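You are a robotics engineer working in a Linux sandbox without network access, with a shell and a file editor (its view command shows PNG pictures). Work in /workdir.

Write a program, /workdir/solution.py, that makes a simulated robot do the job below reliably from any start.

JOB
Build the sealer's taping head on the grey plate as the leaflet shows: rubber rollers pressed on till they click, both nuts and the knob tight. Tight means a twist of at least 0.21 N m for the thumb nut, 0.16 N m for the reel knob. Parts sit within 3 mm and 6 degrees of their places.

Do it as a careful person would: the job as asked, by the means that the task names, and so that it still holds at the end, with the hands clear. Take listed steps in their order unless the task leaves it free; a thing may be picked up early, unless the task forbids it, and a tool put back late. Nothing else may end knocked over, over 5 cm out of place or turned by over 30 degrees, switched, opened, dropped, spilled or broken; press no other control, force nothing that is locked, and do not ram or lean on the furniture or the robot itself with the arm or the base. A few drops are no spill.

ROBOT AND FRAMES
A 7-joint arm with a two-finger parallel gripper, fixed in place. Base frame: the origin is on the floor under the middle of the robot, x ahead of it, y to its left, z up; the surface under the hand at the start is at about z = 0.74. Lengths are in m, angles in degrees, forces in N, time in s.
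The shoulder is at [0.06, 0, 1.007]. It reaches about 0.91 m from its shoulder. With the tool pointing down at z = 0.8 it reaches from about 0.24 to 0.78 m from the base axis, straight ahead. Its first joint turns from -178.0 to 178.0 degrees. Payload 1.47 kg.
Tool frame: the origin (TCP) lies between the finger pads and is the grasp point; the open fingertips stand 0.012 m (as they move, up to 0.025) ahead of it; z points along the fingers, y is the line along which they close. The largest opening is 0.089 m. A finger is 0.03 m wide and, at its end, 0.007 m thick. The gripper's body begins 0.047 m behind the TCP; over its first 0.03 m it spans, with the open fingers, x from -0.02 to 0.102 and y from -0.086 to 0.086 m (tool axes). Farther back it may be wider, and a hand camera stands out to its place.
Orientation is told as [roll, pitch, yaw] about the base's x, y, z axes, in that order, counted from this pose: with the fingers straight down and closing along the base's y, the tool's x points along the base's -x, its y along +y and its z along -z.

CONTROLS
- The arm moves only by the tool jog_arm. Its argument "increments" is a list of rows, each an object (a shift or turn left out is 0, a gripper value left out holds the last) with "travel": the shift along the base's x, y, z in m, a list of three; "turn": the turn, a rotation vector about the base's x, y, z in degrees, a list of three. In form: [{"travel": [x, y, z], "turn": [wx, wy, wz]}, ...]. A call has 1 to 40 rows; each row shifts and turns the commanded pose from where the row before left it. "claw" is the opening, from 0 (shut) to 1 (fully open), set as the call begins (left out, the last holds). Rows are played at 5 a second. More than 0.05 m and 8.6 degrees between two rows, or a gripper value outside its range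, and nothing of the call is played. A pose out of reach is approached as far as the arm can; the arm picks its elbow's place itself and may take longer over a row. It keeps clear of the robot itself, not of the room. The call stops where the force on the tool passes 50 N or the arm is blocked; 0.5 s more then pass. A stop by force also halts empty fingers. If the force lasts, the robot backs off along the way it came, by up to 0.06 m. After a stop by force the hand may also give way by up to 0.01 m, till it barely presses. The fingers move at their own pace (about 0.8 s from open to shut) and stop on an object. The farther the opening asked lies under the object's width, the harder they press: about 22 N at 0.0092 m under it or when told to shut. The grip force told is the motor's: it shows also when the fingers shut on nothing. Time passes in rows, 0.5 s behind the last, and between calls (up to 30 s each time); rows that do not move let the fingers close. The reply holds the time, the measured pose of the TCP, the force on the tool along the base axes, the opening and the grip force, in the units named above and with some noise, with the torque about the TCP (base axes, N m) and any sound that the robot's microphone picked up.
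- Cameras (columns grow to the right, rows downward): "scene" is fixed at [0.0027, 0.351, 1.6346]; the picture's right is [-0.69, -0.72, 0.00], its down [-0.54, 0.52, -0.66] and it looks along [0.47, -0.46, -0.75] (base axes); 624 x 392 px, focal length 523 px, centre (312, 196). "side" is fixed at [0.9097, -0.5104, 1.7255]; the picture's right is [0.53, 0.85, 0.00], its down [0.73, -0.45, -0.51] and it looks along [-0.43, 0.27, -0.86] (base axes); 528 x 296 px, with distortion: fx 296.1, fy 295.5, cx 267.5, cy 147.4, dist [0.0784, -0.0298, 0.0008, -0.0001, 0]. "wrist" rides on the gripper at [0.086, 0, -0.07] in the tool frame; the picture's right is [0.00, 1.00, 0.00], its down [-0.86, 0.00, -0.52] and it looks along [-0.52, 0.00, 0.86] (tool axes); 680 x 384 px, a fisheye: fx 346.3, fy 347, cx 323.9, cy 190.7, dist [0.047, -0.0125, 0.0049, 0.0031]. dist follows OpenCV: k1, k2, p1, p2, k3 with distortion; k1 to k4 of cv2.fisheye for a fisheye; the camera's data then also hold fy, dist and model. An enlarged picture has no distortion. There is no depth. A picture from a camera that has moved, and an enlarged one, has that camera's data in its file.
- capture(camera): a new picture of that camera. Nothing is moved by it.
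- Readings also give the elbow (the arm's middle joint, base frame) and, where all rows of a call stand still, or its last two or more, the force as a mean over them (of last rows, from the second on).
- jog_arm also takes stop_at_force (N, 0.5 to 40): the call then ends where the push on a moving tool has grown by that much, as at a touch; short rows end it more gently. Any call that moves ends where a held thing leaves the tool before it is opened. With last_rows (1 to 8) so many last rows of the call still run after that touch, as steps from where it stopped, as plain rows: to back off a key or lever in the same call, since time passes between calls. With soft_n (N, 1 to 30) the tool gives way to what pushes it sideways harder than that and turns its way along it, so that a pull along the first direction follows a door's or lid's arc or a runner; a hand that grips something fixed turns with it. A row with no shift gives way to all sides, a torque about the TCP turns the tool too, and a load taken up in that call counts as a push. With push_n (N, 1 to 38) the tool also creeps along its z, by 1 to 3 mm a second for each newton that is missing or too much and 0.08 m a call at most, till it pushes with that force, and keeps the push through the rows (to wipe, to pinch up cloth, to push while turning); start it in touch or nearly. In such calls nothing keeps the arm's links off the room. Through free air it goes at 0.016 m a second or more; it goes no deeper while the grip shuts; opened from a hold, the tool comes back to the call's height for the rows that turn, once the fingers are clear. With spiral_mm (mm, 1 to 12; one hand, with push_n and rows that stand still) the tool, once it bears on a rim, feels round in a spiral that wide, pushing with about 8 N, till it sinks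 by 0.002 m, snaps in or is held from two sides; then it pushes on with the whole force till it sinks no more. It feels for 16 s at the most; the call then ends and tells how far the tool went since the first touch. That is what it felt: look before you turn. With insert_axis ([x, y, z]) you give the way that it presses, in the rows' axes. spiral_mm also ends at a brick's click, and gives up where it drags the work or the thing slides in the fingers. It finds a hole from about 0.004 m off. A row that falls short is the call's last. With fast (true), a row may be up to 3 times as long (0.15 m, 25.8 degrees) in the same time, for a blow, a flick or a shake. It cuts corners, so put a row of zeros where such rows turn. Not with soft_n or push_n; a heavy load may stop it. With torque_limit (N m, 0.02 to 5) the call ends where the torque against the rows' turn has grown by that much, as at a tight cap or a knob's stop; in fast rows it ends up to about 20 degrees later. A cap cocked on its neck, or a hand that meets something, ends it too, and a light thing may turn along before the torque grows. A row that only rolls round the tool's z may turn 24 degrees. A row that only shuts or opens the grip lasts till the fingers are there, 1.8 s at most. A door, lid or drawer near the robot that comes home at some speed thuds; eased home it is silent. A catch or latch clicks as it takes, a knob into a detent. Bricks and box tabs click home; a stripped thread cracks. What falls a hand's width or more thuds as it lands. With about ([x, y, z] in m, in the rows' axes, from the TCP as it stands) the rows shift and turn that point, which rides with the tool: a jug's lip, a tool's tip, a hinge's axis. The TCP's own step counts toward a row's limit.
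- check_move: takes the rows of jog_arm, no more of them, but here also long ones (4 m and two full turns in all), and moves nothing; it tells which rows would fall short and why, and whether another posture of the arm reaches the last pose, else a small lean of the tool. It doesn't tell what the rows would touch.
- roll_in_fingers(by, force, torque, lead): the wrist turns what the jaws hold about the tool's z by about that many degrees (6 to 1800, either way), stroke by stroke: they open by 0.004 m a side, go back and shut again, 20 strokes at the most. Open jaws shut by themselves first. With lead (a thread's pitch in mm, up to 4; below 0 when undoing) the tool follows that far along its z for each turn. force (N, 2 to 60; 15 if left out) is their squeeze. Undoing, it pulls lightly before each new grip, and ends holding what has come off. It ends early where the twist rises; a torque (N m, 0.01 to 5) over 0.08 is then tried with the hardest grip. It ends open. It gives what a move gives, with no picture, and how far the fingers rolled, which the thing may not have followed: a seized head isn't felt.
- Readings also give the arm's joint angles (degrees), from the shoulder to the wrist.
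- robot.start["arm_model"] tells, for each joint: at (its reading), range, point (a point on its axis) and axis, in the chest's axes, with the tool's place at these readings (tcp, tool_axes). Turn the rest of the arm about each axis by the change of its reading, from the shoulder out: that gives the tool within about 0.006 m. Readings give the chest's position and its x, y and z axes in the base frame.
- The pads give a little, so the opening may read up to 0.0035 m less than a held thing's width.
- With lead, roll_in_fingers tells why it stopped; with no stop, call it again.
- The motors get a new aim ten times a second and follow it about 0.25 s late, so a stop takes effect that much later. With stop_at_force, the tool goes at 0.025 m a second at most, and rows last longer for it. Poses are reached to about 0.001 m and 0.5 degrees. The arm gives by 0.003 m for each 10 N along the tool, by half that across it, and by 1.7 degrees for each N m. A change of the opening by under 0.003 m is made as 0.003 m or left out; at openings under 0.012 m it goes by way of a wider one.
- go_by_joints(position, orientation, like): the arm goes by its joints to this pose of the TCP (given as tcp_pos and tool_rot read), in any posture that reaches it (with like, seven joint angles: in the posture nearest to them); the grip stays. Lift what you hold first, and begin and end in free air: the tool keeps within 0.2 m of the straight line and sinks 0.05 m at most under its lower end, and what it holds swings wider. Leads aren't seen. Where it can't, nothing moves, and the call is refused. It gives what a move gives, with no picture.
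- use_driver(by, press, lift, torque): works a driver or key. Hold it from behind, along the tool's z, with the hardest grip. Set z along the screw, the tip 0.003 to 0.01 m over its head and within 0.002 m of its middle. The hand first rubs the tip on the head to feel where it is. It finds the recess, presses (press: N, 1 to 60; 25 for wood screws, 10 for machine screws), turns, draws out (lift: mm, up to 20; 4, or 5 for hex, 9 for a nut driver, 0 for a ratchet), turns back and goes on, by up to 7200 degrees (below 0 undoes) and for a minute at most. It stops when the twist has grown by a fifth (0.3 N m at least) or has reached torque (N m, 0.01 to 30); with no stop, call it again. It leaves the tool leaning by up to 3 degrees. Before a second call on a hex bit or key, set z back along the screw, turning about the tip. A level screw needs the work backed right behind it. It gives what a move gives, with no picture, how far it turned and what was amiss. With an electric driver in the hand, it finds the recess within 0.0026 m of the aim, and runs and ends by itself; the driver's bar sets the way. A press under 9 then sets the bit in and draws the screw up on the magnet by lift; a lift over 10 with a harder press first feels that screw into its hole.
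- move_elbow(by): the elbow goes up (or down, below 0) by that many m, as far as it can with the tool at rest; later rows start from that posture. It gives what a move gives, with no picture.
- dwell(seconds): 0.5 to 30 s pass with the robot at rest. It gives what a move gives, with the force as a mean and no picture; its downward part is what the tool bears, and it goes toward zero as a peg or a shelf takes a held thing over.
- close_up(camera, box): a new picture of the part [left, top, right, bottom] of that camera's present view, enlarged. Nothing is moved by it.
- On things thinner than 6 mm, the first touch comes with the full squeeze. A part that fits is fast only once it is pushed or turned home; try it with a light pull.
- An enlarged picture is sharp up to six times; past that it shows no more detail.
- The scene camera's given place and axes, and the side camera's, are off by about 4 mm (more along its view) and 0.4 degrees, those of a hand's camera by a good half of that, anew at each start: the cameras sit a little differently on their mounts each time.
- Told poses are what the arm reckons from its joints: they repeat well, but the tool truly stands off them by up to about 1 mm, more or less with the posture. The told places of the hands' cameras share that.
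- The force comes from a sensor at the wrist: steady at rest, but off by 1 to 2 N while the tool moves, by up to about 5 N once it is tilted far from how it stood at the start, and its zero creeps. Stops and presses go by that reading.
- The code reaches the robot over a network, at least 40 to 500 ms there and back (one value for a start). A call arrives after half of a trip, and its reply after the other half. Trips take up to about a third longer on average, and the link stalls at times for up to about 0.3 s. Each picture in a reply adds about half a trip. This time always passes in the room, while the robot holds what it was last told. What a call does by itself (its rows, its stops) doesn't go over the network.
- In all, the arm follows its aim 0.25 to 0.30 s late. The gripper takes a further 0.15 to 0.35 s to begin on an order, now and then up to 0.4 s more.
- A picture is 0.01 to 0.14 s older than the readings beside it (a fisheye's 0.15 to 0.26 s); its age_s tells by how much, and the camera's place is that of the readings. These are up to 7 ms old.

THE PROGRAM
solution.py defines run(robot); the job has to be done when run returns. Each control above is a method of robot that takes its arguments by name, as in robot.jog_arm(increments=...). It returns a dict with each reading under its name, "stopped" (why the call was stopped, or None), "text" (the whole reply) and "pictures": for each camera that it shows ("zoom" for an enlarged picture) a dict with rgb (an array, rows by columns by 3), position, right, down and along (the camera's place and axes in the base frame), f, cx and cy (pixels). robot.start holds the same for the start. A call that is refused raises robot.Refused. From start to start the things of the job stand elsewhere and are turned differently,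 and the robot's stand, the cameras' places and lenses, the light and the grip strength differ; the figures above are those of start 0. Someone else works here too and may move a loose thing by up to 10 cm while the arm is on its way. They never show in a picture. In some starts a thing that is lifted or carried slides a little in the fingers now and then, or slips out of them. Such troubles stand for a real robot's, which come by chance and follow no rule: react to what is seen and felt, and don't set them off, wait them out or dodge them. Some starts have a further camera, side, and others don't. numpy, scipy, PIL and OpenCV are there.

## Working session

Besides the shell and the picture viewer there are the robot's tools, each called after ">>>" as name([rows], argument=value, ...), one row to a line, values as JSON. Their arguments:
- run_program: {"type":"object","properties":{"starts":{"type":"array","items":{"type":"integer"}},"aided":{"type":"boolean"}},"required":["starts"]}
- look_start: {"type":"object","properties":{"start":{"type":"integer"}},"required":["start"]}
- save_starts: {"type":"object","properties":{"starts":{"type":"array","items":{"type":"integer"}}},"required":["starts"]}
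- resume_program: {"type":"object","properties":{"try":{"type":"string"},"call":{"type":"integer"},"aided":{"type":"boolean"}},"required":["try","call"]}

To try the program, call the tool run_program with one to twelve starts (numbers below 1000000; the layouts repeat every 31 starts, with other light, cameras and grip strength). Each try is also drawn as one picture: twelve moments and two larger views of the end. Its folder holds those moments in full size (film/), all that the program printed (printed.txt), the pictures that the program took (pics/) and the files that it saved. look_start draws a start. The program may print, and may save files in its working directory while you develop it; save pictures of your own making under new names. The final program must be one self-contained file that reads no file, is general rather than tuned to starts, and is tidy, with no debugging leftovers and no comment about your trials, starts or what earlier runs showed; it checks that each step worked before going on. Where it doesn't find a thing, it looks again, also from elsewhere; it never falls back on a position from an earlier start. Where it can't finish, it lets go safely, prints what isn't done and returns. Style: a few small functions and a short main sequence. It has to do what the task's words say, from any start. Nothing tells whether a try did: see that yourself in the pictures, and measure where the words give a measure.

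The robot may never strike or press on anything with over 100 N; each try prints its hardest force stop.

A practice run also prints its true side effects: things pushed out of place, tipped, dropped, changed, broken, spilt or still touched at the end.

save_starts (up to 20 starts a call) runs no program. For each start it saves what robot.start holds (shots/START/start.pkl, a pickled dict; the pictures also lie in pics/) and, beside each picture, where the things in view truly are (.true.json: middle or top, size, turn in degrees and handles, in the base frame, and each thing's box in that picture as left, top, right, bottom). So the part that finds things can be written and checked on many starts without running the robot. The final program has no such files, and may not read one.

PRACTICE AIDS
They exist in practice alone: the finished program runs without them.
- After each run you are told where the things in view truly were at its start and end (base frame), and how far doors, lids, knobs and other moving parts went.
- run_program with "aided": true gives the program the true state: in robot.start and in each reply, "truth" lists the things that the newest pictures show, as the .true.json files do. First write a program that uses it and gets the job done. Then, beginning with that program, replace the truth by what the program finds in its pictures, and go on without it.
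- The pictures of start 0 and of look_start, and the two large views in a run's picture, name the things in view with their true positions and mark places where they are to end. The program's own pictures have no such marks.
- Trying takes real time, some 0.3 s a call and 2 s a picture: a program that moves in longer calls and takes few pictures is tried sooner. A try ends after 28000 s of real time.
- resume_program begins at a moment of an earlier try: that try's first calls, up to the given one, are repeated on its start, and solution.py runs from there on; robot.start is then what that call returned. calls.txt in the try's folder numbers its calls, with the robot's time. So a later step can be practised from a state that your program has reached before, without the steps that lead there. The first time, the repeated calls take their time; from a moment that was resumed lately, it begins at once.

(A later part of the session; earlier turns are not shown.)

```bash
cd /workdir; cat v_find.py v_search.py; cat t_log.py t_skip.py sh.sh build.sh
```

```text
# ---------------------------------------------------------------- finding things

TABLE = 0.74
CELL, RUNG, RUNGS = 2 * MM, 4 * MM, 23


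def tones(rgb, white=(0, 0)):
    """Brightness and two colour ratios (logarithmic), against the picture's light background."""
    logs = np.log(rgb + 12)
    tone = np.dstack([logs.mean(2), logs[..., 0] - logs[..., 1], logs[..., 2] - logs[..., 1]])
    return tone - np.float32([np.percentile(tone[::6, ::6, 0], 78), *white])


def white_of(views):
    """The colour ratios of the tabletop: the commonest light thing in the middle of the views."""
    few = np.vstack([np.array_split(tones(view.rgb[::4, ::4]), 3, axis=1)[1].reshape(-1, 3) for view in views])
    return np.median(few[abs(few[:, 0]) < 0.15, 1:], axis=0)


class Layers:
    """Maps from above at a ladder of heights: the edges that the views agree on, and the colours."""

    def __init__(self, views, mount, white):
        self.views, self.mount = views, mount
        eyes = np.array([(view.tool @ mount)[:3, 3] for view in views])
        side = 8 * int((eyes[:, 2].max() - TABLE) * 2.2 / CELL / 8)
        self.corner = eyes[:, :2].min(0) - side * CELL / 2
        starts = np.round((eyes[:, :2] - eyes[:, :2].min(0)) / CELL).astype(int)
        self.shape = tuple(starts.max(0) + side)
        self.edges, self.tones = np.zeros((RUNGS, *self.shape), np.complex64), np.zeros((RUNGS, *self.shape, 3), np.float16)
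        images, coarse = [tones(view.rgb, white) for view in views], np.mgrid[3.5:side:8, 3.5:side:8].transpose(1, 2, 0)
        for rung in range(RUNGS):
            total = np.zeros((*self.shape, 6), np.float32)
            for view, image, (i, j) in zip(views, images, starts):
                points = np.insert(self.corner + (coarse + (i, j)) * CELL, 2, TABLE + rung * RUNG, axis=2)
                total[i:i + side, j:j + side] += self.from_above(view, image, points, side)
            if rung == 0:
                self.seen = total[..., 5] > 0.25
            total /= total[..., 5:] + 0.02
            self.edges[rung], self.tones[rung] = total[..., 0] + 1j * total[..., 1], total[..., 2:5]

    def from_above(self, view, image, points, side):
        """One view laid onto a level: doubled edge direction, tones and one, each times the view's weight there."""
        eye, pixels = (view.tool @ self.mount)[:3, 3], view.pixels(self.mount, points)
        weight = view.sees(self.mount, points.reshape(-1, 3), 4 * MM).reshape(points.shape[:2])
        weight = cv2.erode(weight.astype(np.float32), None) * ((eye[2] - points[..., 2]) / np.linalg.norm(points - eye, axis=2)) ** 4
        flat = sample(image, cv2.resize(pixels, (side, side)))
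        dx, dy = (cv2.Scharr(flat, -1, *d, scale=1 / 32) for d in ((0, 1), (1, 0)))
        xx, yy, xy = (cv2.transform(product, np.ones((1, 3))) for product in (dx * dx, dy * dy, dx * dy))
        norm = xx + yy + 0.03 ** 2
        return np.dstack([(yy - xx) / norm, -2 * xy / norm, flat, np.ones_like(xx)]) * cv2.resize(weight.astype(np.float32), (side, side))[..., None]

    def offsets(self, points, yaw):
        """Where in the flattened maps these points lie, turned by yaw and seen from a cell at their foot."""
        i, j, rung = np.round(apply(pose(turn=(0, 0, yaw)), points) / [CELL, CELL, RUNG]).astype(int).T
        return (np.clip(rung, 0, RUNGS - 1) * self.shape[0] + i) * self.shape[1] + j

    def places(self, cells):
        rung, i, j = np.unravel_index(cells, self.edges.shape)
        return np.column_stack([self.corner[0] + i * CELL, self.corner[1] + j * CELL, TABLE + rung * RUNG])


TONES = {'plate': (-.73, -.07, .11), 'cover': (-.33, .09, -.54), 'leaflet': (-.55, .1, -.54), 'peg board': (-.2, -.07, .1),
         'tape': (-.29, .19, -.32), 'hub': (-.87, -.73, .12), 'long arm': (-.42, -.28, .26), 'short arm': (.06, -.01, .02),
         'red roller': (-.64, .72, 0), 'black roller': (-1.07, -.01, .03), 'brush': (-.47, .42, -.42),
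         'knob': (-.96, -.01, .07), 'nut': (-.63, .17, -.57), 'knurled roller': (-.57, .14, -.44),
         'guide roller': (-.52, -.4, -.21), 'spacer': (-.23, -.01, 0)}
POLISHED = (.15, -.01, .03)
TUBES = ('knurled roller', 'guide roller', 'spacer', 'red roller', 'black roller')
ROUND = TUBES + ('tape', 'nut', 'knob')
UPRIGHT, LYING = (0, 0, 0), (0, 90, 0)
RESTS = {'leaflet': [(60, 0, 0)], 'red roller': [LYING, UPRIGHT], 'black roller': [LYING, UPRIGHT],
         'knurled roller': [UPRIGHT, LYING], 'guide roller': [UPRIGHT, LYING], 'spacer': [UPRIGHT, LYING]}


def resting(kind, turn):
    """A part turned so, with the middle of its first solid over the origin and its lowest point at zero."""
    T, first = pose(turn=turn), SHAPES[kind][0]
    middle = apply(T, (first.x, first.y, (first.z0 + first.z1) / 2))
    lowest = apply(T, cloud(kind))[:, 2].min() if any(turn) and kind != 'leaflet' else 0
    return pose((-middle[0], -middle[1], -lowest)) @ T


def some(rows, count):
    return rows[np.random.default_rng(0).permutation(len(rows))[:count]]


def marks(solids, rest):
    """What shows of a resting part from above: rows of edge points with tangents, face points, and points around it."""
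    eye = apply(inv(rest), (0, 0, 1))
    points, tangents = edges(solids, eye, CELL)
    rims = np.hstack([apply(rest, points), tangents @ rest[:3, :3].T])
    faces = fill(solids[:1] + [s for s in solids if s.kind == 'hole'], CELL)
    faces = apply(rest, faces[~hidden(faces + 1.5 * MM * rest[2, :3], eye, solids, 0.2 * MM)])
    around = apply(rest, edges(solids[:1], eye, CELL)[0])
    around[:, :2] += 6 * MM * np.sign(around[:, :2])
    return rims[(abs(rims[:, 5]) < 0.9) & (rims[:, 2] < RUNGS * RUNG)], faces, around


class Template:
    """A part that rests in a given way, to be tried at cells of the layers."""

    def __init__(self, layers, kind, rest):
        self.layers, self.tone = layers, np.float32(POLISHED if kind == 'spacer' and abs(rest[2, 2]) < 0.5 else TONES[kind])
        self.grey = abs(self.tone[1:]).max() < 0.15
        self.leeway = np.float32((0.35 if self.grey else 0.8, 0.14, 0.18))
        self.rims, self.faces, self.around = marks(SHAPES[kind], rest)

    def outline(self, cells, rims, yaw=0):
        headings = np.exp(-2j * (np.arctan2(rims[:, 4], rims[:, 3]) + np.radians(yaw))).astype(np.complex64)
        return sum((self.layers.edges.take(cells + offset, mode='clip') * heading).real
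                   for offset, heading in zip(self.layers.offsets(rims[:, :3], yaw), headings)) / len(rims)

    def tones(self, cells, points, yaw):
        return (self.layers.tones.reshape(-1, 3).take(cells + offset, 0, mode='clip') for offset in self.layers.offsets(points, yaw))

    def colour(self, cells, points, yaw=0):
        return sum((1 + (((tone - self.tone) / self.leeway) ** 2).sum(-1)) ** -2
                   for tone in self.tones(cells, points, yaw)) / len(points)

    def score(self, cells, yaw, count):
        faces, around = some(self.faces, count // 5), some(self.around, count // 5)
        inside, outside = (np.mean([tone[:, 0] for tone in self.tones(cells, points, yaw)], 0) for points in (faces, around))
        too_faint = np.clip((0.6 * self.tone[0] - inside + outside) * np.sign(self.tone[0]), 0, 0.4) * self.grey
        return self.outline(cells, some(self.rims, count), yaw) + np.minimum(self.colour(cells, faces, yaw), 0.5) - too_faint


def best(cells, scores, count):
    return cells[np.argpartition(-scores, min(count, len(scores) - 1))[:count]]


def guesses(layers, kind, rest, cells, count=5):
    """The likeliest poses of a part that rests in this way, with their scores."""
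    first, upright, template = SHAPES[kind][0], abs(rest[2, 2]) > 0.99, Template(layers, kind, rest)
    rims, faces = template.rims, template.faces
    cells = cells[template.colour(cells, some(faces[np.hypot(*faces[:, :2].T) < min(first.a, first.b)], 8)) > 0.12]
    if upright and first.kind == 'cyl':
        cells = best(cells, template.outline(cells, some(rims[abs((rims[:, :2] * rims[:, 3:5]).sum(1)) < 1e-6], 30)), 3000)
    step = max(np.degrees(1.5 * CELL / np.hypot(*rims[:, :2].T).max()), 1.5)
    found, result = [], []
    for yaw in [0] if upright and kind in ROUND else np.arange(0, 180 if kind in TUBES else 360, step):
        kept = best(cells, template.outline(cells, some(rims, 10), yaw), 4000)
        kept = best(kept, template.score(kept, yaw, 30), 150)
        found.append(np.column_stack([template.score(kept, yaw, 150), layers.places(kept), 0 * kept + yaw]))
    found = np.vstack(found)
    while len(found) and len(result) < count:
        score, x, y, z, yaw = found[found[:, 0].argmax()]
        result.append((score, pose((x, y, z), (0, 0, yaw)) @ rest))
        found = found[np.hypot(*(found[:, 1:3] - (x, y)).T) > 15 * MM]
    return result


class Thing:
    def __init__(self, kind, place):
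        self.kind, self.pose, self.fitted, self.shunned = kind, place, False, []

    @property
    def points(self):
        return apply(self.pose, cloud(self.kind))

    @property
    def middle(self):
        return apply(self.pose, cloud(self.kind).mean(0))


def settle(thing, views, mount, others, reaches, leeway=4):
    """Fit a resting thing to the views; returns the share of its edges that they bear out."""
    loose = 1 if abs(thing.pose[2, 2]) < 0.99 else 0.03
    spread = (leeway, leeway, 0.6 * loose, 2 * loose, 2 * loose, leeway)
    thing.pose, _, share = fit(views, mount, thing, spread, reaches, others, pose(thing.middle))
    return share


def free_cells(layers, known):
    """The cells where a part may rest: on the table, or on or against something flat."""
    ground = np.zeros(layers.shape, np.uint8)
    for thing in known:
        points = thing.points - [*layers.corner, TABLE]
        i, j, rung = np.round(points / [CELL, CELL, RUNG]).astype(int).T
        inside = (i >= 0) & (j >= 0) & (i < ground.shape[0]) & (j < ground.shape[1])
        np.maximum.at(ground, (i[inside], j[inside]), np.clip(rung[inside], 0, 2 if thing.kind == 'peg board' else 9))
    ground = cv2.dilate(ground, None, iterations=2)
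    free = np.flatnonzero((ground < 4) & layers.seen)
    nearby = cv2.dilate(ground * (ground < 4), None, iterations=8)
    return np.unique([free + ground.size * level.take(free).astype(int) for level in (ground, nearby)])


def locate(layers, kind, known):
    """The part of this kind that the layers show apart from the known things, or None."""
    turns = RESTS.get(kind, [UPRIGHT])
    cells, found = free_cells(layers, known), []
    for turn in turns:
        for score, place in guesses(layers, kind, resting(kind, turn), cells):
            thing = Thing(kind, place)
            views = sorted(layers.views, key=lambda view: np.linalg.norm((view.tool @ layers.mount)[:3, 3] - thing.middle))[:3]
            unusual = 0.2 * (turn != turns[0])
            found.append((score - unusual + 1.5 * settle(thing, views, layers.mount, known, (4, 3, 2, 1.5)), thing))
    found.sort(key=lambda pair: -pair[0])
    locate.last = found
    return found[0][1] if found and found[0][0] > 1.05 else None


import pickle, time as _time, sys as _sys
np.set_printoptions(precision=1, suppress=True, linewidth=220)
LOG = open('log.txt', 'w', buffering=1); CALLS = [0]; TRUTH = [None]; BENCH = [None]
def log(*a): print(f'{CALLS[0]:4d}', *a, file=LOG)
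def vec(T): return np.r_[T[:3, 3] / MM, rotation_of(T)]
_print = print
def print(*a, **k):
    if not k: log('!!', *a)
    _print(*a, **k)
_STD = ('clock','tcp_pos','tool_rot','force','torque','gripper_width','grip_force','joint angles','elbow','chest position','chest axes')
class _Robot:
    def __init__(s, r): s.r, s.start, s.Refused = r, r.start, r.Refused
    def __getattr__(s, name):
        def call(**k):
            CALLS[0] += 1
            r = getattr(s.r, name)(**k)
            if r.get('truth'): TRUTH[0] = r['truth']
            if 'tcp_pos' in r and name not in ('capture', 'close_up'):
                extra = [l[:110] for l in r['text'].split('\n') if l.split(':')[0] not in _STD and not l.startswith(('joints allow', 'stopped in', 'truth', 'mean force', 'strokes')) and l.strip()]
                if r['stopped'] or name == 'roll_in_fingers' or k.get('claw') == 0 or r.get('heard'):
                    log('   ', name[:4], {a: b for a, b in k.items() if a in ('stop_at_force', 'claw', 'push_n')}, 'F', np.array(r['force']), 'z %.1f w %.1f g %.0f' % (r['tcp_pos'][2] * 1e3 - 740, r['gripper_width'] * 1e3, r['grip_force']), (r['stopped'] or '')[:70], [e for e in extra if not e.startswith('stopped')][:3])
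            return r
        return call
def draw(v, mount, things, name):
    im = v.data['rgb'].copy()
    for kind, P, colour in things:
        tc = inv(v.tool @ mount) @ P
        p, _ = edges(SHAPES[kind], inv(tc)[:3, 3], .002); p = p[~hidden(apply(mount @ tc, p), mount[:3, 3], v.fingers, .0007)]
        for u in project(v.data, apply(tc, p)):
            if v.inside(u): cv2.circle(im, (int(u[0] * 8), int(u[1] * 8)), 7, colour, -1, cv2.LINE_AA, 3)
    cv2.imwrite(name, im[..., ::-1])
_fit = fit
def fit(views, mount, thing, spread, reaches, others=(), pivot=None, mount_spread=None):
    P, M, share = _fit(views, mount, thing, spread, reaches, others, pivot, mount_spread)
    f = _sys._getframe(1); who = f.f_code.co_name
    if who == 'settle': who = f.f_back.f_code.co_name
    if who != 'locate':
        pv = thing.pose if pivot is None else pivot
        log('  fit', who, thing.kind, vec(inv(pv) @ P @ inv(thing.pose) @ pv), '%.2f' % share, vec(inv(mount) @ M) if mount_spread else '', versus(thing.kind, P))
        draw(views[0], M, [(thing.kind, P, (255, 0, 255))], f'f{CALLS[0]:04d}_{who}_{thing.kind.split()[0]}.jpg')
        pickle.dump(([(v.data, v.tool, 2 * (abs(v.fingers[1].y) - v.fingers[1].b)) for v in views], mount, thing.kind, thing.pose, spread, reaches, [(o.kind, o.pose) for o in others], pivot), open(f'f{CALLS[0]:04d}_{who}_{thing.kind.split()[0]}.pkl', 'wb')) if DUMP else 0
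    return P, M, share
DUMP = True; T0 = _time.time()
NAMES={'taping head plate':'plate','long swing arm':'long arm','short swing arm':'short arm','spacer tube':'spacer','wiping brush':'brush','cover plate':'cover','reel hub':'hub','parcel tape roll':'tape','thumb nut':'nut','reel knob':'knob'}
def versus(kind, P):
    T = [t for t in TRUTH[0] or [] if NAMES.get(t['name'], t['name']) == kind or t['name'] == 'rubber roller' and kind in ('red roller', 'black roller')]
    if not T: return ''
    c = apply(P, (cloud(kind).min(0) + cloud(kind).max(0)) / 2); t = min(T, key=lambda t: np.linalg.norm(c - t['centre'])); d = (t['centre'] - c) / MM
    return f"TRUE {d} tilt {t['tilt']}/{tilt(P):.0f}" if abs(d).max() > 2.2 or abs(min(t['tilt'], 180 - t['tilt']) - tilt(P)) > 2 else ''
_locate = locate
def locate(layers, kind, known):
    t = _locate(layers, kind, known)
    if kind in ('spacer',) or not t or len(layers.views) < 15 or locate.last[0][0] < 1.5: log('  locate', kind, [(round(float(q), 2), c.middle / MM, round(tilt(c.pose))) for q, c in locate.last[:2]])
    return t
_take = take
def take(bench, thing, way):
    log('TAKE', thing.kind, thing.middle / MM, 'tilt %.0f/%.0f merit %.0f' % (tilt(way.tool), tilt(thing.pose), plan.record), bench.arm.solve(way.tool).round())
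    _take(bench, thing, way)
_fit_part = fit_part
def fit_part(bench, step):
    BENCH[0] = bench; h = bench.hand
    h.robot.capture(camera='wrist') if CHECKPOINTS else 0
    pickle.dump((h.mount, h.told_mount, bench.white, bench.outline, [(t.kind, t.pose, t.fitted) for t in bench.things], [s is step for s in STEPS].index(True)), open(f'state{CALLS[0]:04d}.pkl', 'wb'))
    log('STEP', step.kind, 'clock %.0f wall %.0f cpu %.0f' % (h.reading['clock'], _time.time() - T0, _time.process_time()))
    return _fit_part(bench, step)
CHECKPOINTS = False
_find = Bench.find_missing
def _find_missing(self, views):
    pickle.dump((self.hand.mount, self.white, [(v.data, v.tool, self.hand.opening) for v in views], [(t.kind, t.pose) for t in self.things]), open(f'scan{CALLS[0]:04d}.pkl', 'wb'))
    _find(self, views)
Bench.find_missing = _find_missing
_run = run
RESUME = None
def run(robot):
    robot = _Robot(robot)
    try:
        if RESUME:
            mount, told, white, outline, things, k = pickle.loads(RESUME)
            def survey(b):
                b.hand.mount, b.hand.told_mount, b.white, b.outline = mount, told, white, outline
                for kind, P, fitted in things: b.things.append(Thing(kind, P)); b.things[-1].fitted = fitted
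            Bench.survey = survey; del STEPS[:k]
        _run(robot)
    except Exception:
        import traceback; log(traceback.format_exc()); _print("CRASH")

import os as _os
def _skip(bench, kind): bench.hand.do('roll_in_fingers', by=360, force=20, torque=TORQUES[kind], lead=PITCH)
tighten = _skip
#!/bin/bash
# compact log
sed -e "s/the push on the tool grew[^\[]*/push /; s/{'stop_at_force': \([0-9]*\)}/s\1/; s/{'claw': 0.0}/shut/; s/ \[\]$//; s/  */ /g; s/\[ /[/g; s/-0\. /0 /g; s/\. / /g; s/look_at_load/load/; s/array//g" "$1/log.txt"
#!/bin/bash
cd /workdir; cat v_core.py v_parts.py v_fit.py v_find.py v_search.py m_arm.py m_plan.py m_bench.py m_act.py "$@" > solution.py; python3 -c "import ast;ast.parse(open('solution.py').read())"
```

```bash
cd /workdir; ./sh.sh runs/018_start104 | grep -v "fit confirm" | cut -c1-210 | head -120; ls runs/018_start104 | grep -v pkl | tr '\n' ' ' | cut -c1-2500
```

```text
 58 fit calibrate plate [-0.5 2 0 0.1 0.3 0.2] 0.57 [-0.2 -1.1 4.6 -0.1 0.2 0.1] 
 58 locate spacer [(1.7, ([407.4, 50.4, 769 ]), 0), (1.2, ([281.2, -705.3, 747.8]), 87)]
 58 locate spacer [(1.2, ([281.2, -705.3, 747.8]), 87), (1.14, ([506.6, 60.7, 749.8]), 80)]
 58 STEP long arm clock 79 wall 140 cpu 45
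 58 TAKE long arm [346.1 320.2 756 ] tilt 0/0 merit 56 [52 5 0 143 0 32 -74.]
 69 jog_ shut F [-0.3 0.1 0.2] z 59.1 w 18.0 g 28 
 73 fit load long arm [-0.5 0.3 0 0 0 -0.1] 0.88 
 73 fit put_on plate [0 0 0 0 0 0.1] 0.86 
 75 jog_ s10 F [-1.7 0.6 0.1] z 71.3 w 18.0 g 28 stopped in row 14: the force on the tool changed by as much as was ask
 78 fit check_seat long arm [-0.6 0.1 0.1 -0.1 0.1 0.5] 0.94 
 78 STEP short arm clock 145 wall 196 cpu 46
 78 TAKE short arm [400.2 247.8 757.1] tilt 0/0 merit 56 [37 12 0 133 0 35 60.]
 89 jog_ shut F [-0.1 0.2 -0.1] z 59.0 w 18.0 g 27 
 93 fit load short arm [-1.7 0.3 0 0.2 0 0.1] 0.87 
 93 fit put_on plate [0.4 -0.3 0 0 0 0.1] 0.89 
 98 fit check_seat short arm [-0.5 0 -0.1 -0.1 0.2 0.2] 0.96 
 98 STEP knurled roller clock 178 wall 230 cpu 47
 98 TAKE knurled roller [289.2 69.1 767.5] tilt 0/0 merit 57 [17 -27 0 174 0 33 -13.]
 109 jog_ shut F [-0.4 0.3 -0.3] z 58.2 w 21.8 g 28 
 113 fit load knurled roller [-1.4 0.2 -0.1 0 0.1 0 ] 0.79 
 113 fit put_on plate [-1.3 0.3 0 0 0 -0.1] 0.83 
 118 fit check_seat knurled roller [0.9 0.8 0.4 -0.2 0.1 0 ] 0.87 
 118 STEP guide roller clock 212 wall 267 cpu 49
 118 TAKE guide roller [442.7 186.2 748.8] tilt 34/89 merit 33 [34 8 0 148 -85 27 -75.]
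 129 jog_ shut F [-0.1 0.5 -0.4] z 36.7 w 18.7 g 28 
 130 jog_ {} F [-0.2 0.5 0 ] z 150.8 w 0.0 g 22 stopped in row 5: the held thing left the tool; the commanded pose is 
 130 !! trouble: stopped in row 5: the held thing left the tool; the commanded pose is now the measured one
 146 locate guide roller [(1.13, ([315.4, 173.8, 749.3]), 85), (0.89, ([331.1, 171.9, 748.4]), 90)]
 146 STEP guide roller clock 253 wall 304 cpu 54
 146 TAKE guide roller [315.4 173.8 749.3] tilt 30/85 merit 43 [23 15 0 135 16 58 16.]
 152 jog_ s6 F [0.1 -0.4 0.6] z 29.0 w 34.7 g 0 stopped in row 4: the force on the tool changed by as much as was aske
 152 !! trouble: stopped in row 4: the force on the tool changed by as much as was asked; the commanded pose now lies on the row's line, as far along as the tool got
 154 STEP guide roller clock 275 wall 321 cpu 56
 154 TAKE guide roller [315.2 171.7 750.1] tilt 33/90 merit 38 [32 19 0 127 1 67 30.]
 164 jog_ shut F [-0.5 -0.2 -0.3] z 37.1 w 18.7 g 28 
 168 jog_ {} F [0 0.7 0 ] z 91.2 w 0.0 g 23 stopped in row 4: the held thing left the tool; the commanded pose is 
 168 !! trouble: stopped in row 4: the held thing left the tool; the commanded pose is now the measured one
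 185 locate guide roller [(1.66, ([460.7, -364.4, 749 ]), 90), (0.98, ([475.8, -352.7, 767.6]), 0)]
 185 STEP guide roller clock 323 wall 378 cpu 61
 185 TAKE guide roller [460.7 -364.4 749 ] tilt 50/90 merit 40 [-62 39 0 104 57 64 -139.]
 195 jog_ shut F [0.3 0.1 1.3] z 30.2 w 18.7 g 28 
 199 fit load guide roller [-2.4 0 -0.1 0.1 -0.1 -0.1] 0.79 
 201 jog_ s4 F [-0.7 0.5 0.4] z 54.1 w 18.7 g 28 stopped in row 9: the force on the tool changed by as much as was aske
 203 STEP guide roller clock 360 wall 421 cpu 64
 203 TAKE guide roller [350 -370 767.6] tilt 0/0 merit 56 [-52 16 0 128 0 36 -67.]
 213 jog_ shut F [-0.5 0.6 -0.6] z 57.3 w 18.7 g 28 
 217 fit load guide roller [-1.2 0.3 -0.1 0.2 0 0 ] 0.81 
 217 fit put_on plate [0.2 -0.1 0 0 0 0 ] 0.81 
 222 fit check_seat guide roller [-0.2 0.9 0.5 -0.1 0.2 0 ] 0.90 
 222 STEP spacer clock 394 wall 461 cpu 66
 222 TAKE spacer [407.4 50.4 769 ] tilt 0/0 merit 54 [8 -4 0 153 0 31 38.]
 233 jog_ shut F [-0.3 0.1 -0.5] z 60.8 w 16.0 g 28 
 237 fit load spacer [-1.7 0.3 0 0.1 -0.1 0 ] 0.85 
 237 fit put_on plate [0 -0.1 0 0 0 0 ] 0.91 
 239 jog_ s10 F [-0.5 0.1 0.1] z 72.4 w 16.0 g 28 stopped in row 18: the force on the tool changed by as much as was ask
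 242 fit check_seat spacer [0.3 -0.1 -0.8 0 0.1 0 ] 0.96 
 242 STEP spacer clock 427 wall 492 cpu 68
 242 TAKE spacer [281.2 -705.3 747.8] tilt 27/87 merit 42 [-82 68 0 48 31 63 86.]
 245 go_b {} F [-0.1 17.1 -0.3] z 142.5 w 29.2 g 0 the force on the tool passed its limit at 57 N (the readings are from ['stops so far: 1, the hardest at 57 N']
 245 !! trouble: the force on the tool passed its limit at 57 N (the readings are from after the stop); the commanded pose is now the measured one
 246 STEP spacer clock 438 wall 500 cpu 69
 246 TAKE spacer [281.2 -705.3 747.8] tilt 47/87 merit 42 [-87 70 0 49 52 68 -110.]
 248 go_b {} F [-0.5 0.4 -3.2] z 125.7 w 32.0 g 0 the force on the tool passed its limit at 66 N (the readings are from ['stops so far: 2, the hardest at 66 N']
 248 !! trouble: the force on the tool passed its limit at 66 N (the readings are from after the stop); the commanded pose is now the measured one
 250 !! trouble: the arm fell short
 251 STEP spacer clock 450 wall 508 cpu 71
 251 TAKE spacer [281.2 -705.3 747.8] tilt 27/87 merit 25 [-82 68 0 48 31 63 86.]
 253 go_b {} F [-1.7 9.4 2.9] z 163.3 w 27.9 g 0 the force on the tool passed its limit at 76 N (the readings are from ['stops so far: 3, the hardest at 76 N']
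 253 !! trouble: the force on the tool passed its limit at 76 N (the readings are from after the stop); the commanded pose is now the measured one
 254 STEP spacer clock 458 wall 515 cpu 73
 254 TAKE spacer [281.2 -705.3 747.8] tilt 42/87 merit 22 [-86 69 0 50 47 66 -107.]
 256 go_b {} F [-3 3.6 -5.2] z 141.3 w 31.6 g 0 the force on the tool passed its limit at 75 N (the readings are from ['stops so far: 4, the hardest at 76 N']
 256 !! trouble: the force on the tool passed its limit at 75 N (the readings are from after the stop); the commanded pose is now the measured one
 258 !! trouble: the arm fell short
 259 STEP spacer clock 470 wall 524 cpu 74
 259 TAKE spacer [281.2 -705.3 747.8] tilt 27/87 merit 17 [-82 68 0 48 31 63 86.]
 261 go_b {} F [-1.3 14.3 1.7] z 163.3 w 29.6 g 0 the force on the tool passed its limit at 74 N (the readings are from ['stops so far: 5, the hardest at 76 N']
 261 !! trouble: the force on the tool passed its limit at 74 N (the readings are from after the stop); the commanded pose is now the measured one
 262 STEP spacer clock 478 wall 531 cpu 75
 262 TAKE spacer [281.2 -705.3 747.8] tilt 42/87 merit 15 [-86 69 0 50 47 66 -107.]
 264 go_b {} F [-2.3 -2.8 0.4] z 149.3 w 32.0 g 0 the force on the tool passed its limit at 72 N (the readings are from ['stops so far: 6, the hardest at 76 N']
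 264 !! trouble: the force on the tool passed its limit at 72 N (the readings are from after the stop); the commanded pose is now the measured one
 265 STEP spacer clock 486 wall 540 cpu 77
 265 TAKE spacer [281.2 -705.3 747.8] tilt 27/87 merit 12 [-82 68 0 48 31 63 86.]
 267 go_b {} F [-1.5 16.1 1.5] z 156.8 w 30.3 g 0 the force on the tool passed its limit at 61 N (the readings are from ['stops so far: 7, the hardest at 76 N']
 267 !! trouble: the force on the tool passed its limit at 61 N (the readings are from after the stop); the commanded pose is now the measured one
 268 !! not done: spacer, cover, nut, nut, red roller, black roller, brush, hub, tape, knob
calls.txt f0058_calibrate_plate.jpg f0063_confirm_long.jpg f0066_confirm_long.jpg f0073_look_at_load_long.jpg f0073_put_on_plate.jpg f0078_check_seat_long.jpg f0083_confirm_short.jpg f0086_confirm_short.jpg f0093_look_at_load_short.jpg f0093_put_on_plate.jpg f0098_check_seat_short.jpg f0103_confirm_knurled.jpg f0106_confirm_knurled.jpg f0113_look_at_load_knurled.jpg f0113_put_on_plate.jpg f0118_check_seat_knurled.jpg f0123_confirm_guide.jpg f0126_confirm_guide.jpg f0150_confirm_guide.jpg f0158_confirm_guide.jpg f0161_confirm_guide.jpg f0189_confirm_guide.jpg f0192_confirm_guide.jpg f0199_look_at_load_guide.jpg f0207_confirm_guide.jpg f0210_confirm_guide.jpg f0217_look_at_load_guide.jpg f0217_put_on_plate.jpg f0222_check_seat_guide.jpg f0227_confirm_spacer.jpg f0230_confirm_spacer.jpg f0237_look_at_load_spacer.jpg f0237_put_on_plate.jpg f0242_check_seat_spacer.jpg film film.png log.txt pics printed.txt solution.py 
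```

View /workdir/start0/pics/000_scene.png

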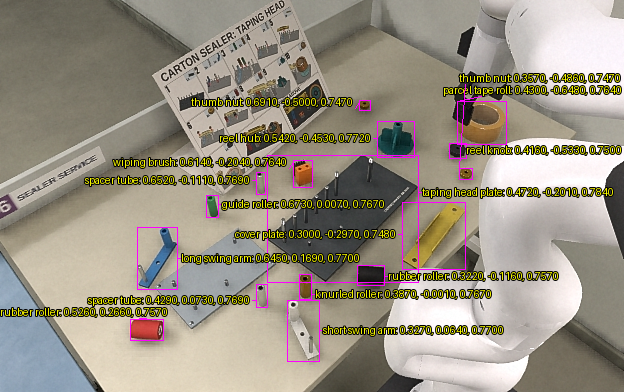

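View /workdir/runs/018_start104/film.png

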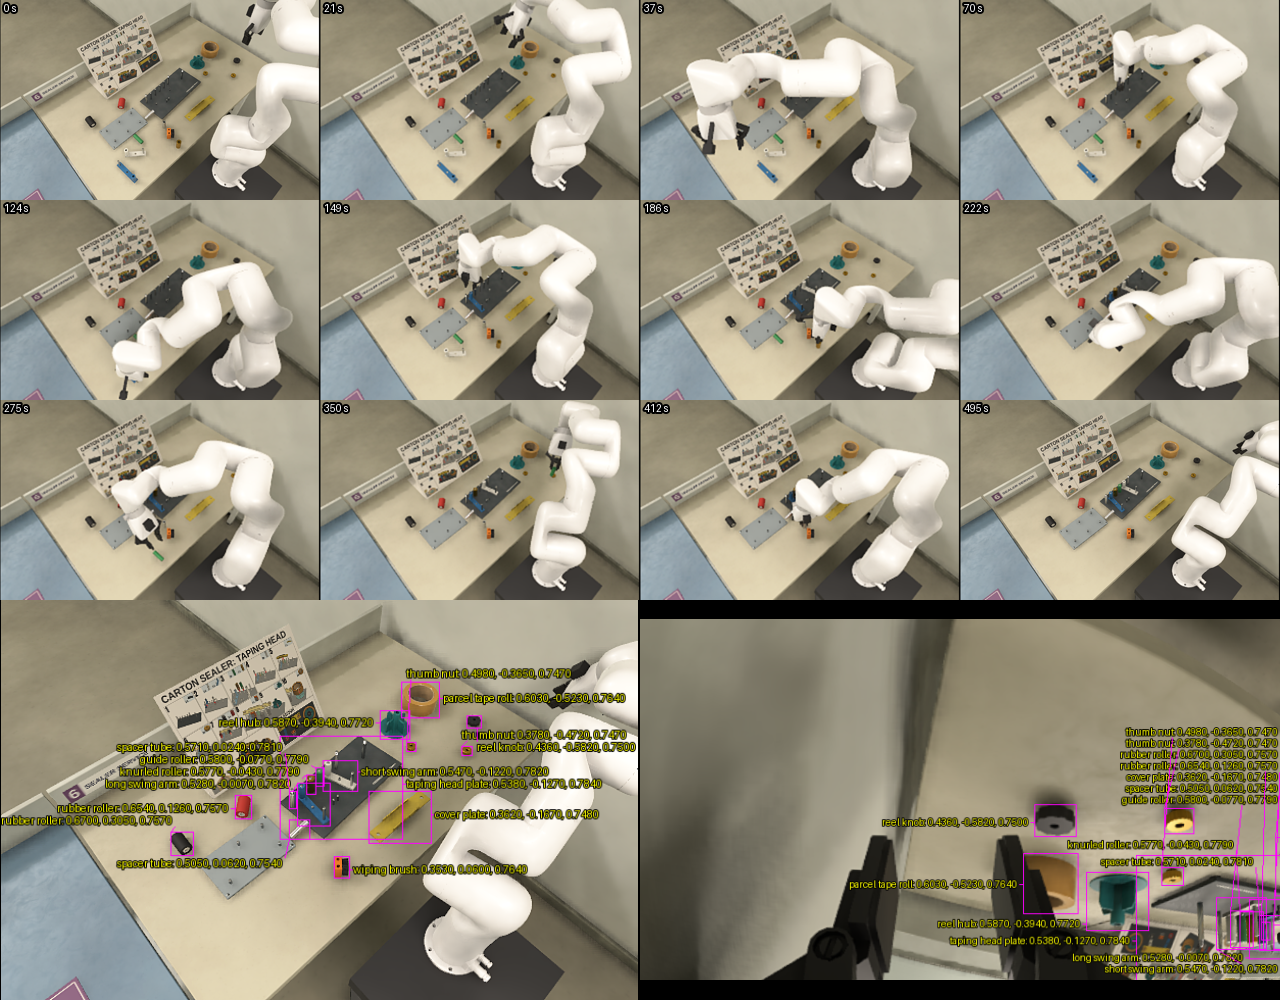

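```bash
cd /workdir; ls runs/018_start104/film runs/018_start104/pics | head -40; ls shots; cat off.py tools.py; cat runs/018_start104/printed.txt | tail -40 | cut -c1-250
```

```text
runs/018_start104/film:
00_0s.png
01_21s.png
02_37s.png
03_70s.png
04_124s.png
05_149s.png
06_186s.png
07_222s.png
08_275s.png
09_350s.png
10_412s.png
11_495s.png

runs/018_start104/pics:
000_scene.json
000_scene.png
000_side.json
000_side.png
000_wrist.json
000_wrist.png
004_wrist.json
004_wrist.png
008_wrist.json
008_wrist.png
011_wrist.json
011_wrist.png
015_wrist.json
015_wrist.png
019_wrist.json
019_wrist.png
022_wrist.json
022_wrist.png
026_wrist.json
026_wrist.png
029_wrist.json
029_wrist.png
033_wrist.json
033_wrist.png
036_wrist.json
0
1
10
11
12
13
14
15
16
17
18
19
2
3
31
32
33
34
35
36
37
38
39
4
40
41
42
43
44
45
46
47
48
49
5
50
6
7
8
9
from tools import *
exec(''.join(open(f'/workdir/{n}.py').read() for n in ['v_core','v_parts','v_fit','v_find','v_search','m_arm','m_plan','m_bench','m_act']))
np.set_printoptions(precision=2,suppress=True,linewidth=200)
def vec(T): return np.r_[T[:3,3]/MM,rotation_of(T)]
def pic(path):
    d=json.load(open(path+'.json')); d['rgb']=np.ascontiguousarray(rd(path+'.png')); return d
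def draw(v,mount,things,step=.0015):
    im=v.data['rgb'].copy()
    for S,P in things:
        tc=inv(v.tool@mount)@P
        p,_=edges(S,inv(tc)[:3,3],step); p=p[~hidden(apply(mount@tc,p),mount[:3,3],v.fingers,.0007)]
        for u in project(v.data,apply(tc,p)):
            if v.inside(u): cv2.circle(im,(int(u[0]*8),int(u[1]*8)),7,(255,0,255),-1,cv2.LINE_AA,3)
    return im
def survey(n):
    M,L=pickle.load(open(glob.glob(f'/workdir/runs/*_start{n}/log.pkl')[-1],'rb')); return M,[View(*l) for l in L]
def ortho(views,M,z,lo,hi,res):
    x,y=np.meshgrid(np.arange(lo[0],hi[0],res),np.arange(hi[1],lo[1],-res)); P=np.dstack([x,y,x*0+z])
    out=np.zeros((*x.shape,3),np.uint8); best=np.full(x.shape,1e9)
    for v in views:
        C=v.tool@M; u=project(v.data,apply(inv(C),P)); d=np.linalg.norm(P-C[:3,3],axis=2)+np.where(v.inside(u)&(u[...,1]<245),0,1e9)
        im=cv2.remap(v.data['rgb'],u.astype(np.float32),None,cv2.INTER_LINEAR); m=d<best; out[m]=im[m]; best[m]=d[m]
    return out
NAMES={'taping head plate':'plate','long swing arm':'long arm','short swing arm':'short arm','knurled roller':'knurled roller','guide roller':'guide roller','spacer tube':'spacer','wiping brush':'brush','cover plate':'cover','reel hub':'hub','parcel tape roll':'tape','rubber roller':'roller','thumb nut':'nut','reel knob':'knob'}
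def truth(n):
    T=[]
    for f in glob.glob(f'/workdir/shots/{n%31}/pics/*.true.json'):
        for t in json.load(open(f))['things']:
            if not any(t['name']==u['name'] and t['centre']==u['centre'] for u in T): T.append(t)
    out=[]
    for t in T:
        k=NAMES[t['name']]
        if t['tilt']>45:
            H={'roller':50,'spacer':58}.get(k,55)
            P=pose(t['centre'],(0,0,t['yaw']+90))@pose(turn=(0,90,0))@pose((0,0,-H/2000))
        else:
            P=pose((*t['centre'][:2],t['foot_top_z'][0]),(0,0,t['yaw']))@pose({'long arm':(-.046,0,0),'short arm':(-.037,0,0),'brush':(0,.008,0)}.get(k,(0,0,0)))
        out.append((k,P))
    return out
def calibrated(n):
    M0,V=survey(n); T=truth(n); P=[p for k,p in T if k=='plate'][0]
    near=sorted(V,key=lambda v:np.linalg.norm(v.tool[:2,3]-P[:2,3]))[:5]
    P,M,sh=fit(near,M0,Thing('plate',P),(.3,.3,.01,.05,.05,2),(8,5,3,2,1.5,1,1),mount_spread=(3,3,4,.3,.3,.3))
    return M0,M,V,T
def dump(path):
    V,M,kind,P,spread,reaches,others,pivot=pickle.load(open(path,'rb'))
    return [View(*v) for v in V],M,Thing(kind,P),spread,reaches,[Thing(*o) for o in others],pivot
import pickle, numpy as np, cv2, json, glob, os
def load(s): return pickle.load(open(f'/workdir/shots/{s}/start.pkl','rb'))
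def montage(ims, cols, path, scale=1.0, labels=None):
    h=max(i.shape[0] for i in ims); w=max(i.shape[1] for i in ims)
    rows=(len(ims)+cols-1)//cols
    M=np.zeros((rows*h,cols*w,3),np.uint8)
    for k,i in enumerate(ims):
        i=np.ascontiguousarray(i).copy()
        if labels: cv2.putText(i,str(labels[k]),(5,22),0,0.7,(255,0,255),2)
        M[k//cols*h:k//cols*h+i.shape[0],k%cols*w:k%cols*w+i.shape[1]]=i
    if scale!=1: M=cv2.resize(M,None,fx=scale,fy=scale,interpolation=cv2.INTER_AREA if scale<1 else cv2.INTER_CUBIC)
    cv2.imwrite(path,M[...,::-1])
def rd(p): return cv2.imread(p)[...,::-1]
trouble: stopped in row 5: the held thing left the tool; the commanded pose is now the measured one
trouble: stopped in row 4: the force on the tool changed by as much as was asked; the commanded pose now lies on the row's line, as far along as the tool got
trouble: stopped in row 4: the held thing left the tool; the commanded pose is now the measured one
trouble: the force on the tool passed its limit at 57 N (the readings are from after the stop); the commanded pose is now the measured one
trouble: the force on the tool passed its limit at 66 N (the readings are from after the stop); the commanded pose is now the measured one
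trouble: the arm fell short
trouble: the force on the tool passed its limit at 76 N (the readings are from after the stop); the commanded pose is now the measured one
trouble: the force on the tool passed its limit at 75 N (the readings are from after the stop); the commanded pose is now the measured one
trouble: the arm fell short
trouble: the force on the tool passed its limit at 74 N (the readings are from after the stop); the commanded pose is now the measured one
trouble: the force on the tool passed its limit at 72 N (the readings are from after the stop); the commanded pose is now the measured one
trouble: the force on the tool passed its limit at 61 N (the readings are from after the stop); the commanded pose is now the measured one
not done: spacer, cover, nut, nut, red roller, black roller, brush, hub, tape, knob
```

```bash
cd /workdir; ./sh.sh runs/018_start108 | cut -c1-170 | awk 'NR>=8 && NR<=90' | grep -v "put_on plate\|check_seat"; grep -n "" runs/018_start108/calls.txt | sed -n '150,160p' | cut -c1-200
```

```text
 69 jog_ shut F [0.4 0.4 -0.2] z 59.0 w 18.0 g 28 
 73 fit load long arm [1.2 -1.1 -0.1 0 0 -0.2] 0.89 
 78 STEP short arm clock 131 wall 191 cpu 47
 78 TAKE short arm [299.5 266.9 757.1] tilt 0/0 merit 57 [44 -1 0 151 0 30 -29.]
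 83 fit confirm short arm [0.2 -0.8 0 -0.1 0 -0.3] 0.95 
 86 fit confirm short arm [-0.2 0.3 0 0 0 -0.1] 0.94 
 89 jog_ shut F [-0.2 0.3 0.1] z 58.9 w 18.0 g 28 
 93 fit load short arm [-1.4 -0.3 0 0.5 0 -0.9] 0.19 TRUE [-0.5 2.4 -6.1] tilt 6/0
 95 jog_ s10 F [-0.4 2.7 0.6] z 89.4 w 17.6 g 28 stopped in row 11: the force on the tool changed by as much as was ask
 98 jog_ s10 F [-2.3 2.5 1.6] z 90.0 w 18.0 g 28 stopped in row 11: the force on the tool changed by as much as was ask
 101 jog_ s10 F [-2.3 3.2 0.9] z 89.3 w 18.0 g 29 stopped in row 11: the force on the tool changed by as much as was ask
 104 jog_ s10 F [-0.8 1.4 0.2] z 75.2 w 18.0 g 28 stopped in row 14: the force on the tool changed by as much as was ask
 107 jog_ s10 F [-0.2 0.1 1.1] z 131.0 w 18.0 g 27 stopped in row 3: the force on the tool changed by as much as was aske
 110 jog_ s10 F [0.1 0.2 0.5] z 130.3 w 18.0 g 28 stopped in row 3: the force on the tool changed by as much as was aske
 113 jog_ s10 F [-0.6 3.1 0.3] z 88.4 w 18.0 g 28 stopped in row 11: the force on the tool changed by as much as was ask
 116 jog_ s10 F [-2.8 1.5 0.1] z 88.2 w 18.0 g 28 stopped in row 11: the force on the tool changed by as much as was ask
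 119 jog_ s10 F [-2.9 -1.1 1.7] z 87.9 w 18.0 g 28 stopped in row 11: the force on the tool changed by as much as was ask
 122 jog_ s10 F [0.4 0 0.5] z 73.7 w 18.0 g 28 stopped in row 14: the force on the tool changed by as much as was ask
 125 jog_ s10 F [0.4 0.4 0.3] z 129.7 w 18.0 g 27 stopped in row 3: the force on the tool changed by as much as was aske
 128 jog_ s10 F [-0.2 0 0.8] z 129.7 w 18.0 g 28 stopped in row 3: the force on the tool changed by as much as was aske
 131 jog_ s10 F [0.1 0.4 0.5] z 129.3 w 18.0 g 28 stopped in row 3: the force on the tool changed by as much as was aske
 134 jog_ s10 F [0.3 0.3 0.3] z 129.0 w 18.0 g 28 stopped in row 3: the force on the tool changed by as much as was aske
 137 jog_ s10 F [-0.4 0.3 1.1] z 129.0 w 18.0 g 28 stopped in row 3: the force on the tool changed by as much as was aske
 140 jog_ s10 F [-0.5 0.6 -1.2] z 111.0 w 18.0 g 28 stopped in row 7: the force on the tool changed by as much as was aske
 141 !! trouble: the short arm does not go on
 145 fit load short arm [0.6 -0.5 0.1 -0.3 -0.4 -1.2] 0.53 TRUE [-0.2 1.8 -1.8] tilt 3/0
 147 jog_ s4 F [-0.5 0.5 0.8] z 61.1 w 18.0 g 28 stopped in row 9: the force on the tool changed by as much as was aske
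 149 STEP short arm clock 236 wall 330 cpu 48
 149 TAKE short arm [709.7 15.4 757.1] tilt 0/0 merit 57 [-1 43 0 84 0 54 14.]
 153 fit confirm short arm [-0.9 -1.6 0 -0.1 0 2.2] 0.95 
 156 fit confirm short arm [0.1 0 0 0 0 -0.1] 0.94 
 159 jog_ shut F [-0.1 0.7 -0.1] z 58.9 w 18.0 g 28 
 163 fit load short arm [0.4 -1.1 0 -0.1 0.2 -0.7] 0.83 
 165 jog_ s10 F [0.4 1 0.2] z 71.1 w 18.0 g 28 stopped in row 14: the force on the tool changed by as much as was ask
 168 STEP knurled roller clock 264 wall 366 cpu 49
 168 TAKE knurled roller [553.5 330.1 767.5] tilt 0/0 merit 58 [34 35 0 97 0 48 4.]
 173 fit confirm knurled roller [-0.3 -0.5 0 0 0 0 ] 0.89 
 176 fit confirm knurled roller [-0.4 0.2 0 0 0 0 ] 0.88 
 179 jog_ shut F [-0.1 0.4 0.3] z 57.5 w 22.0 g 28 
 183 fit load knurled roller [1.1 -0.8 0 -0.3 0.2 0 ] 0.73 
 188 STEP guide roller clock 296 wall 403 cpu 50
 188 TAKE guide roller [170.2 444.7 767.5] tilt 0/0 merit 56 [76 14 0 131 0 35 -29.]
 193 fit confirm guide roller [0.1 -0.3 0 0 0 0.1] 0.99 
 196 fit confirm guide roller [-0.2 -0.1 0 0 0 0 ] 0.98 
 199 jog_ shut F [0 0.3 0.1] z 57.7 w 18.7 g 28 
 201 go_b {} F [6.1 -1.1 0.3] z 172.0 w 0.0 g 21 the held thing left the tool; the commanded pose is now the measured o ['heard: thud']
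 201 !! trouble: the held thing left the tool; the commanded pose is now the measured one
 217 locate guide roller [(1.9, ([178.1, 483.1, 749.3]), 90), (0.79, ([185 , 500 , 767.5]), 0)]
 217 STEP guide roller clock 334 wall 445 cpu 54
 217 TAKE guide roller [178.1 483.1 749.3] tilt 30/90 merit 42 [81 47 0 81 -8 81 -13.]
 221 fit confirm guide roller [0.7 -0.7 0.5 -0.3 0 0.6] 0.99 
 224 fit confirm guide roller [-0.1 0.3 0.3 0.1 0 0 ] 1.00 
 227 jog_ shut F [-0.1 0.7 0.1] z 31.2 w 18.7 g 28 
 228 jog_ {} F [-0.3 0.9 0.6] z 146.5 w 0.0 g 23 stopped in row 5: the held thing left the tool; the commanded pose is 
 228 !! trouble: stopped in row 5: the held thing left the tool; the commanded pose is now the measured one
 241 locate guide roller [(1.9, ([207.9, 508.3, 750.2]), 89), (0.77, ([212.6, 491.4, 750.2]), 89)]
 241 STEP guide roller clock 371 wall 478 cpu 58
 241 TAKE guide roller [207.9 508.3 750.2] tilt 29/89 merit 42 [80 51 0 73 -12 83 -21.]
 245 fit confirm guide roller [1.2 -0.5 0 -0.4 -0.1 0.4] 0.95 
 248 fit confirm guide roller [-0.1 0.3 -0.4 -0.2 0 0 ] 0.99 
 251 jog_ shut F [-0.2 1 0.5] z 31.0 w 19.1 g 28 
 256 fit load guide roller [0.1 -0.9 0 -0.1 0.2 -0.5] 0.89 
 258 jog_ s4 F [0.6 0 0.1] z 50.4 w 18.7 g 28 stopped in row 10: the force on the tool changed by as much as was ask
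 260 STEP guide roller clock 407 wall 510 cpu 60
 260 TAKE guide roller [245 560 767.6] tilt 0/0 merit 56 [72 34 0 98 0 47 -18.]
 265 fit confirm guide roller [0.9 -1.2 0 0 0 0 ] 0.99 
 268 fit confirm guide roller [-0.3 0.2 0 0 0 0 ] 1.00 
 271 jog_ shut F [0.2 0.3 0.2] z 57.7 w 18.7 g 28 
 275 fit load guide roller [1.2 -1 0 -0.1 0.2 0 ] 0.82 
 280 STEP spacer clock 441 wall 548 cpu 62
 280 TAKE spacer [631.8 262.1 769 ] tilt 0/0 merit 55 [25 41 0 86 0 53 -80.]
 285 fit confirm spacer [0.2 -0.2 0 0 0 0 ] 0.95 
 288 fit confirm spacer [0 -0.1 0 0 0 0 ] 0.93 
 291 jog_ shut F [-0.1 0.6 0.1] z 60.7 w 15.8 g 28 
150:150 238.9 s jog_arm
151:151 239.8 s go_by_joints
152:152 240.8 s jog_arm
153:153 240.9 s close_up
154:154 242.1 s jog_arm
155:155 246.1 s jog_arm
156:156 246.2 s close_up
157:157 247.4 s jog_arm
158:158 248.4 s jog_arm
159:159 250.8 s jog_arm
160:160 252.5 s jog_arm
```

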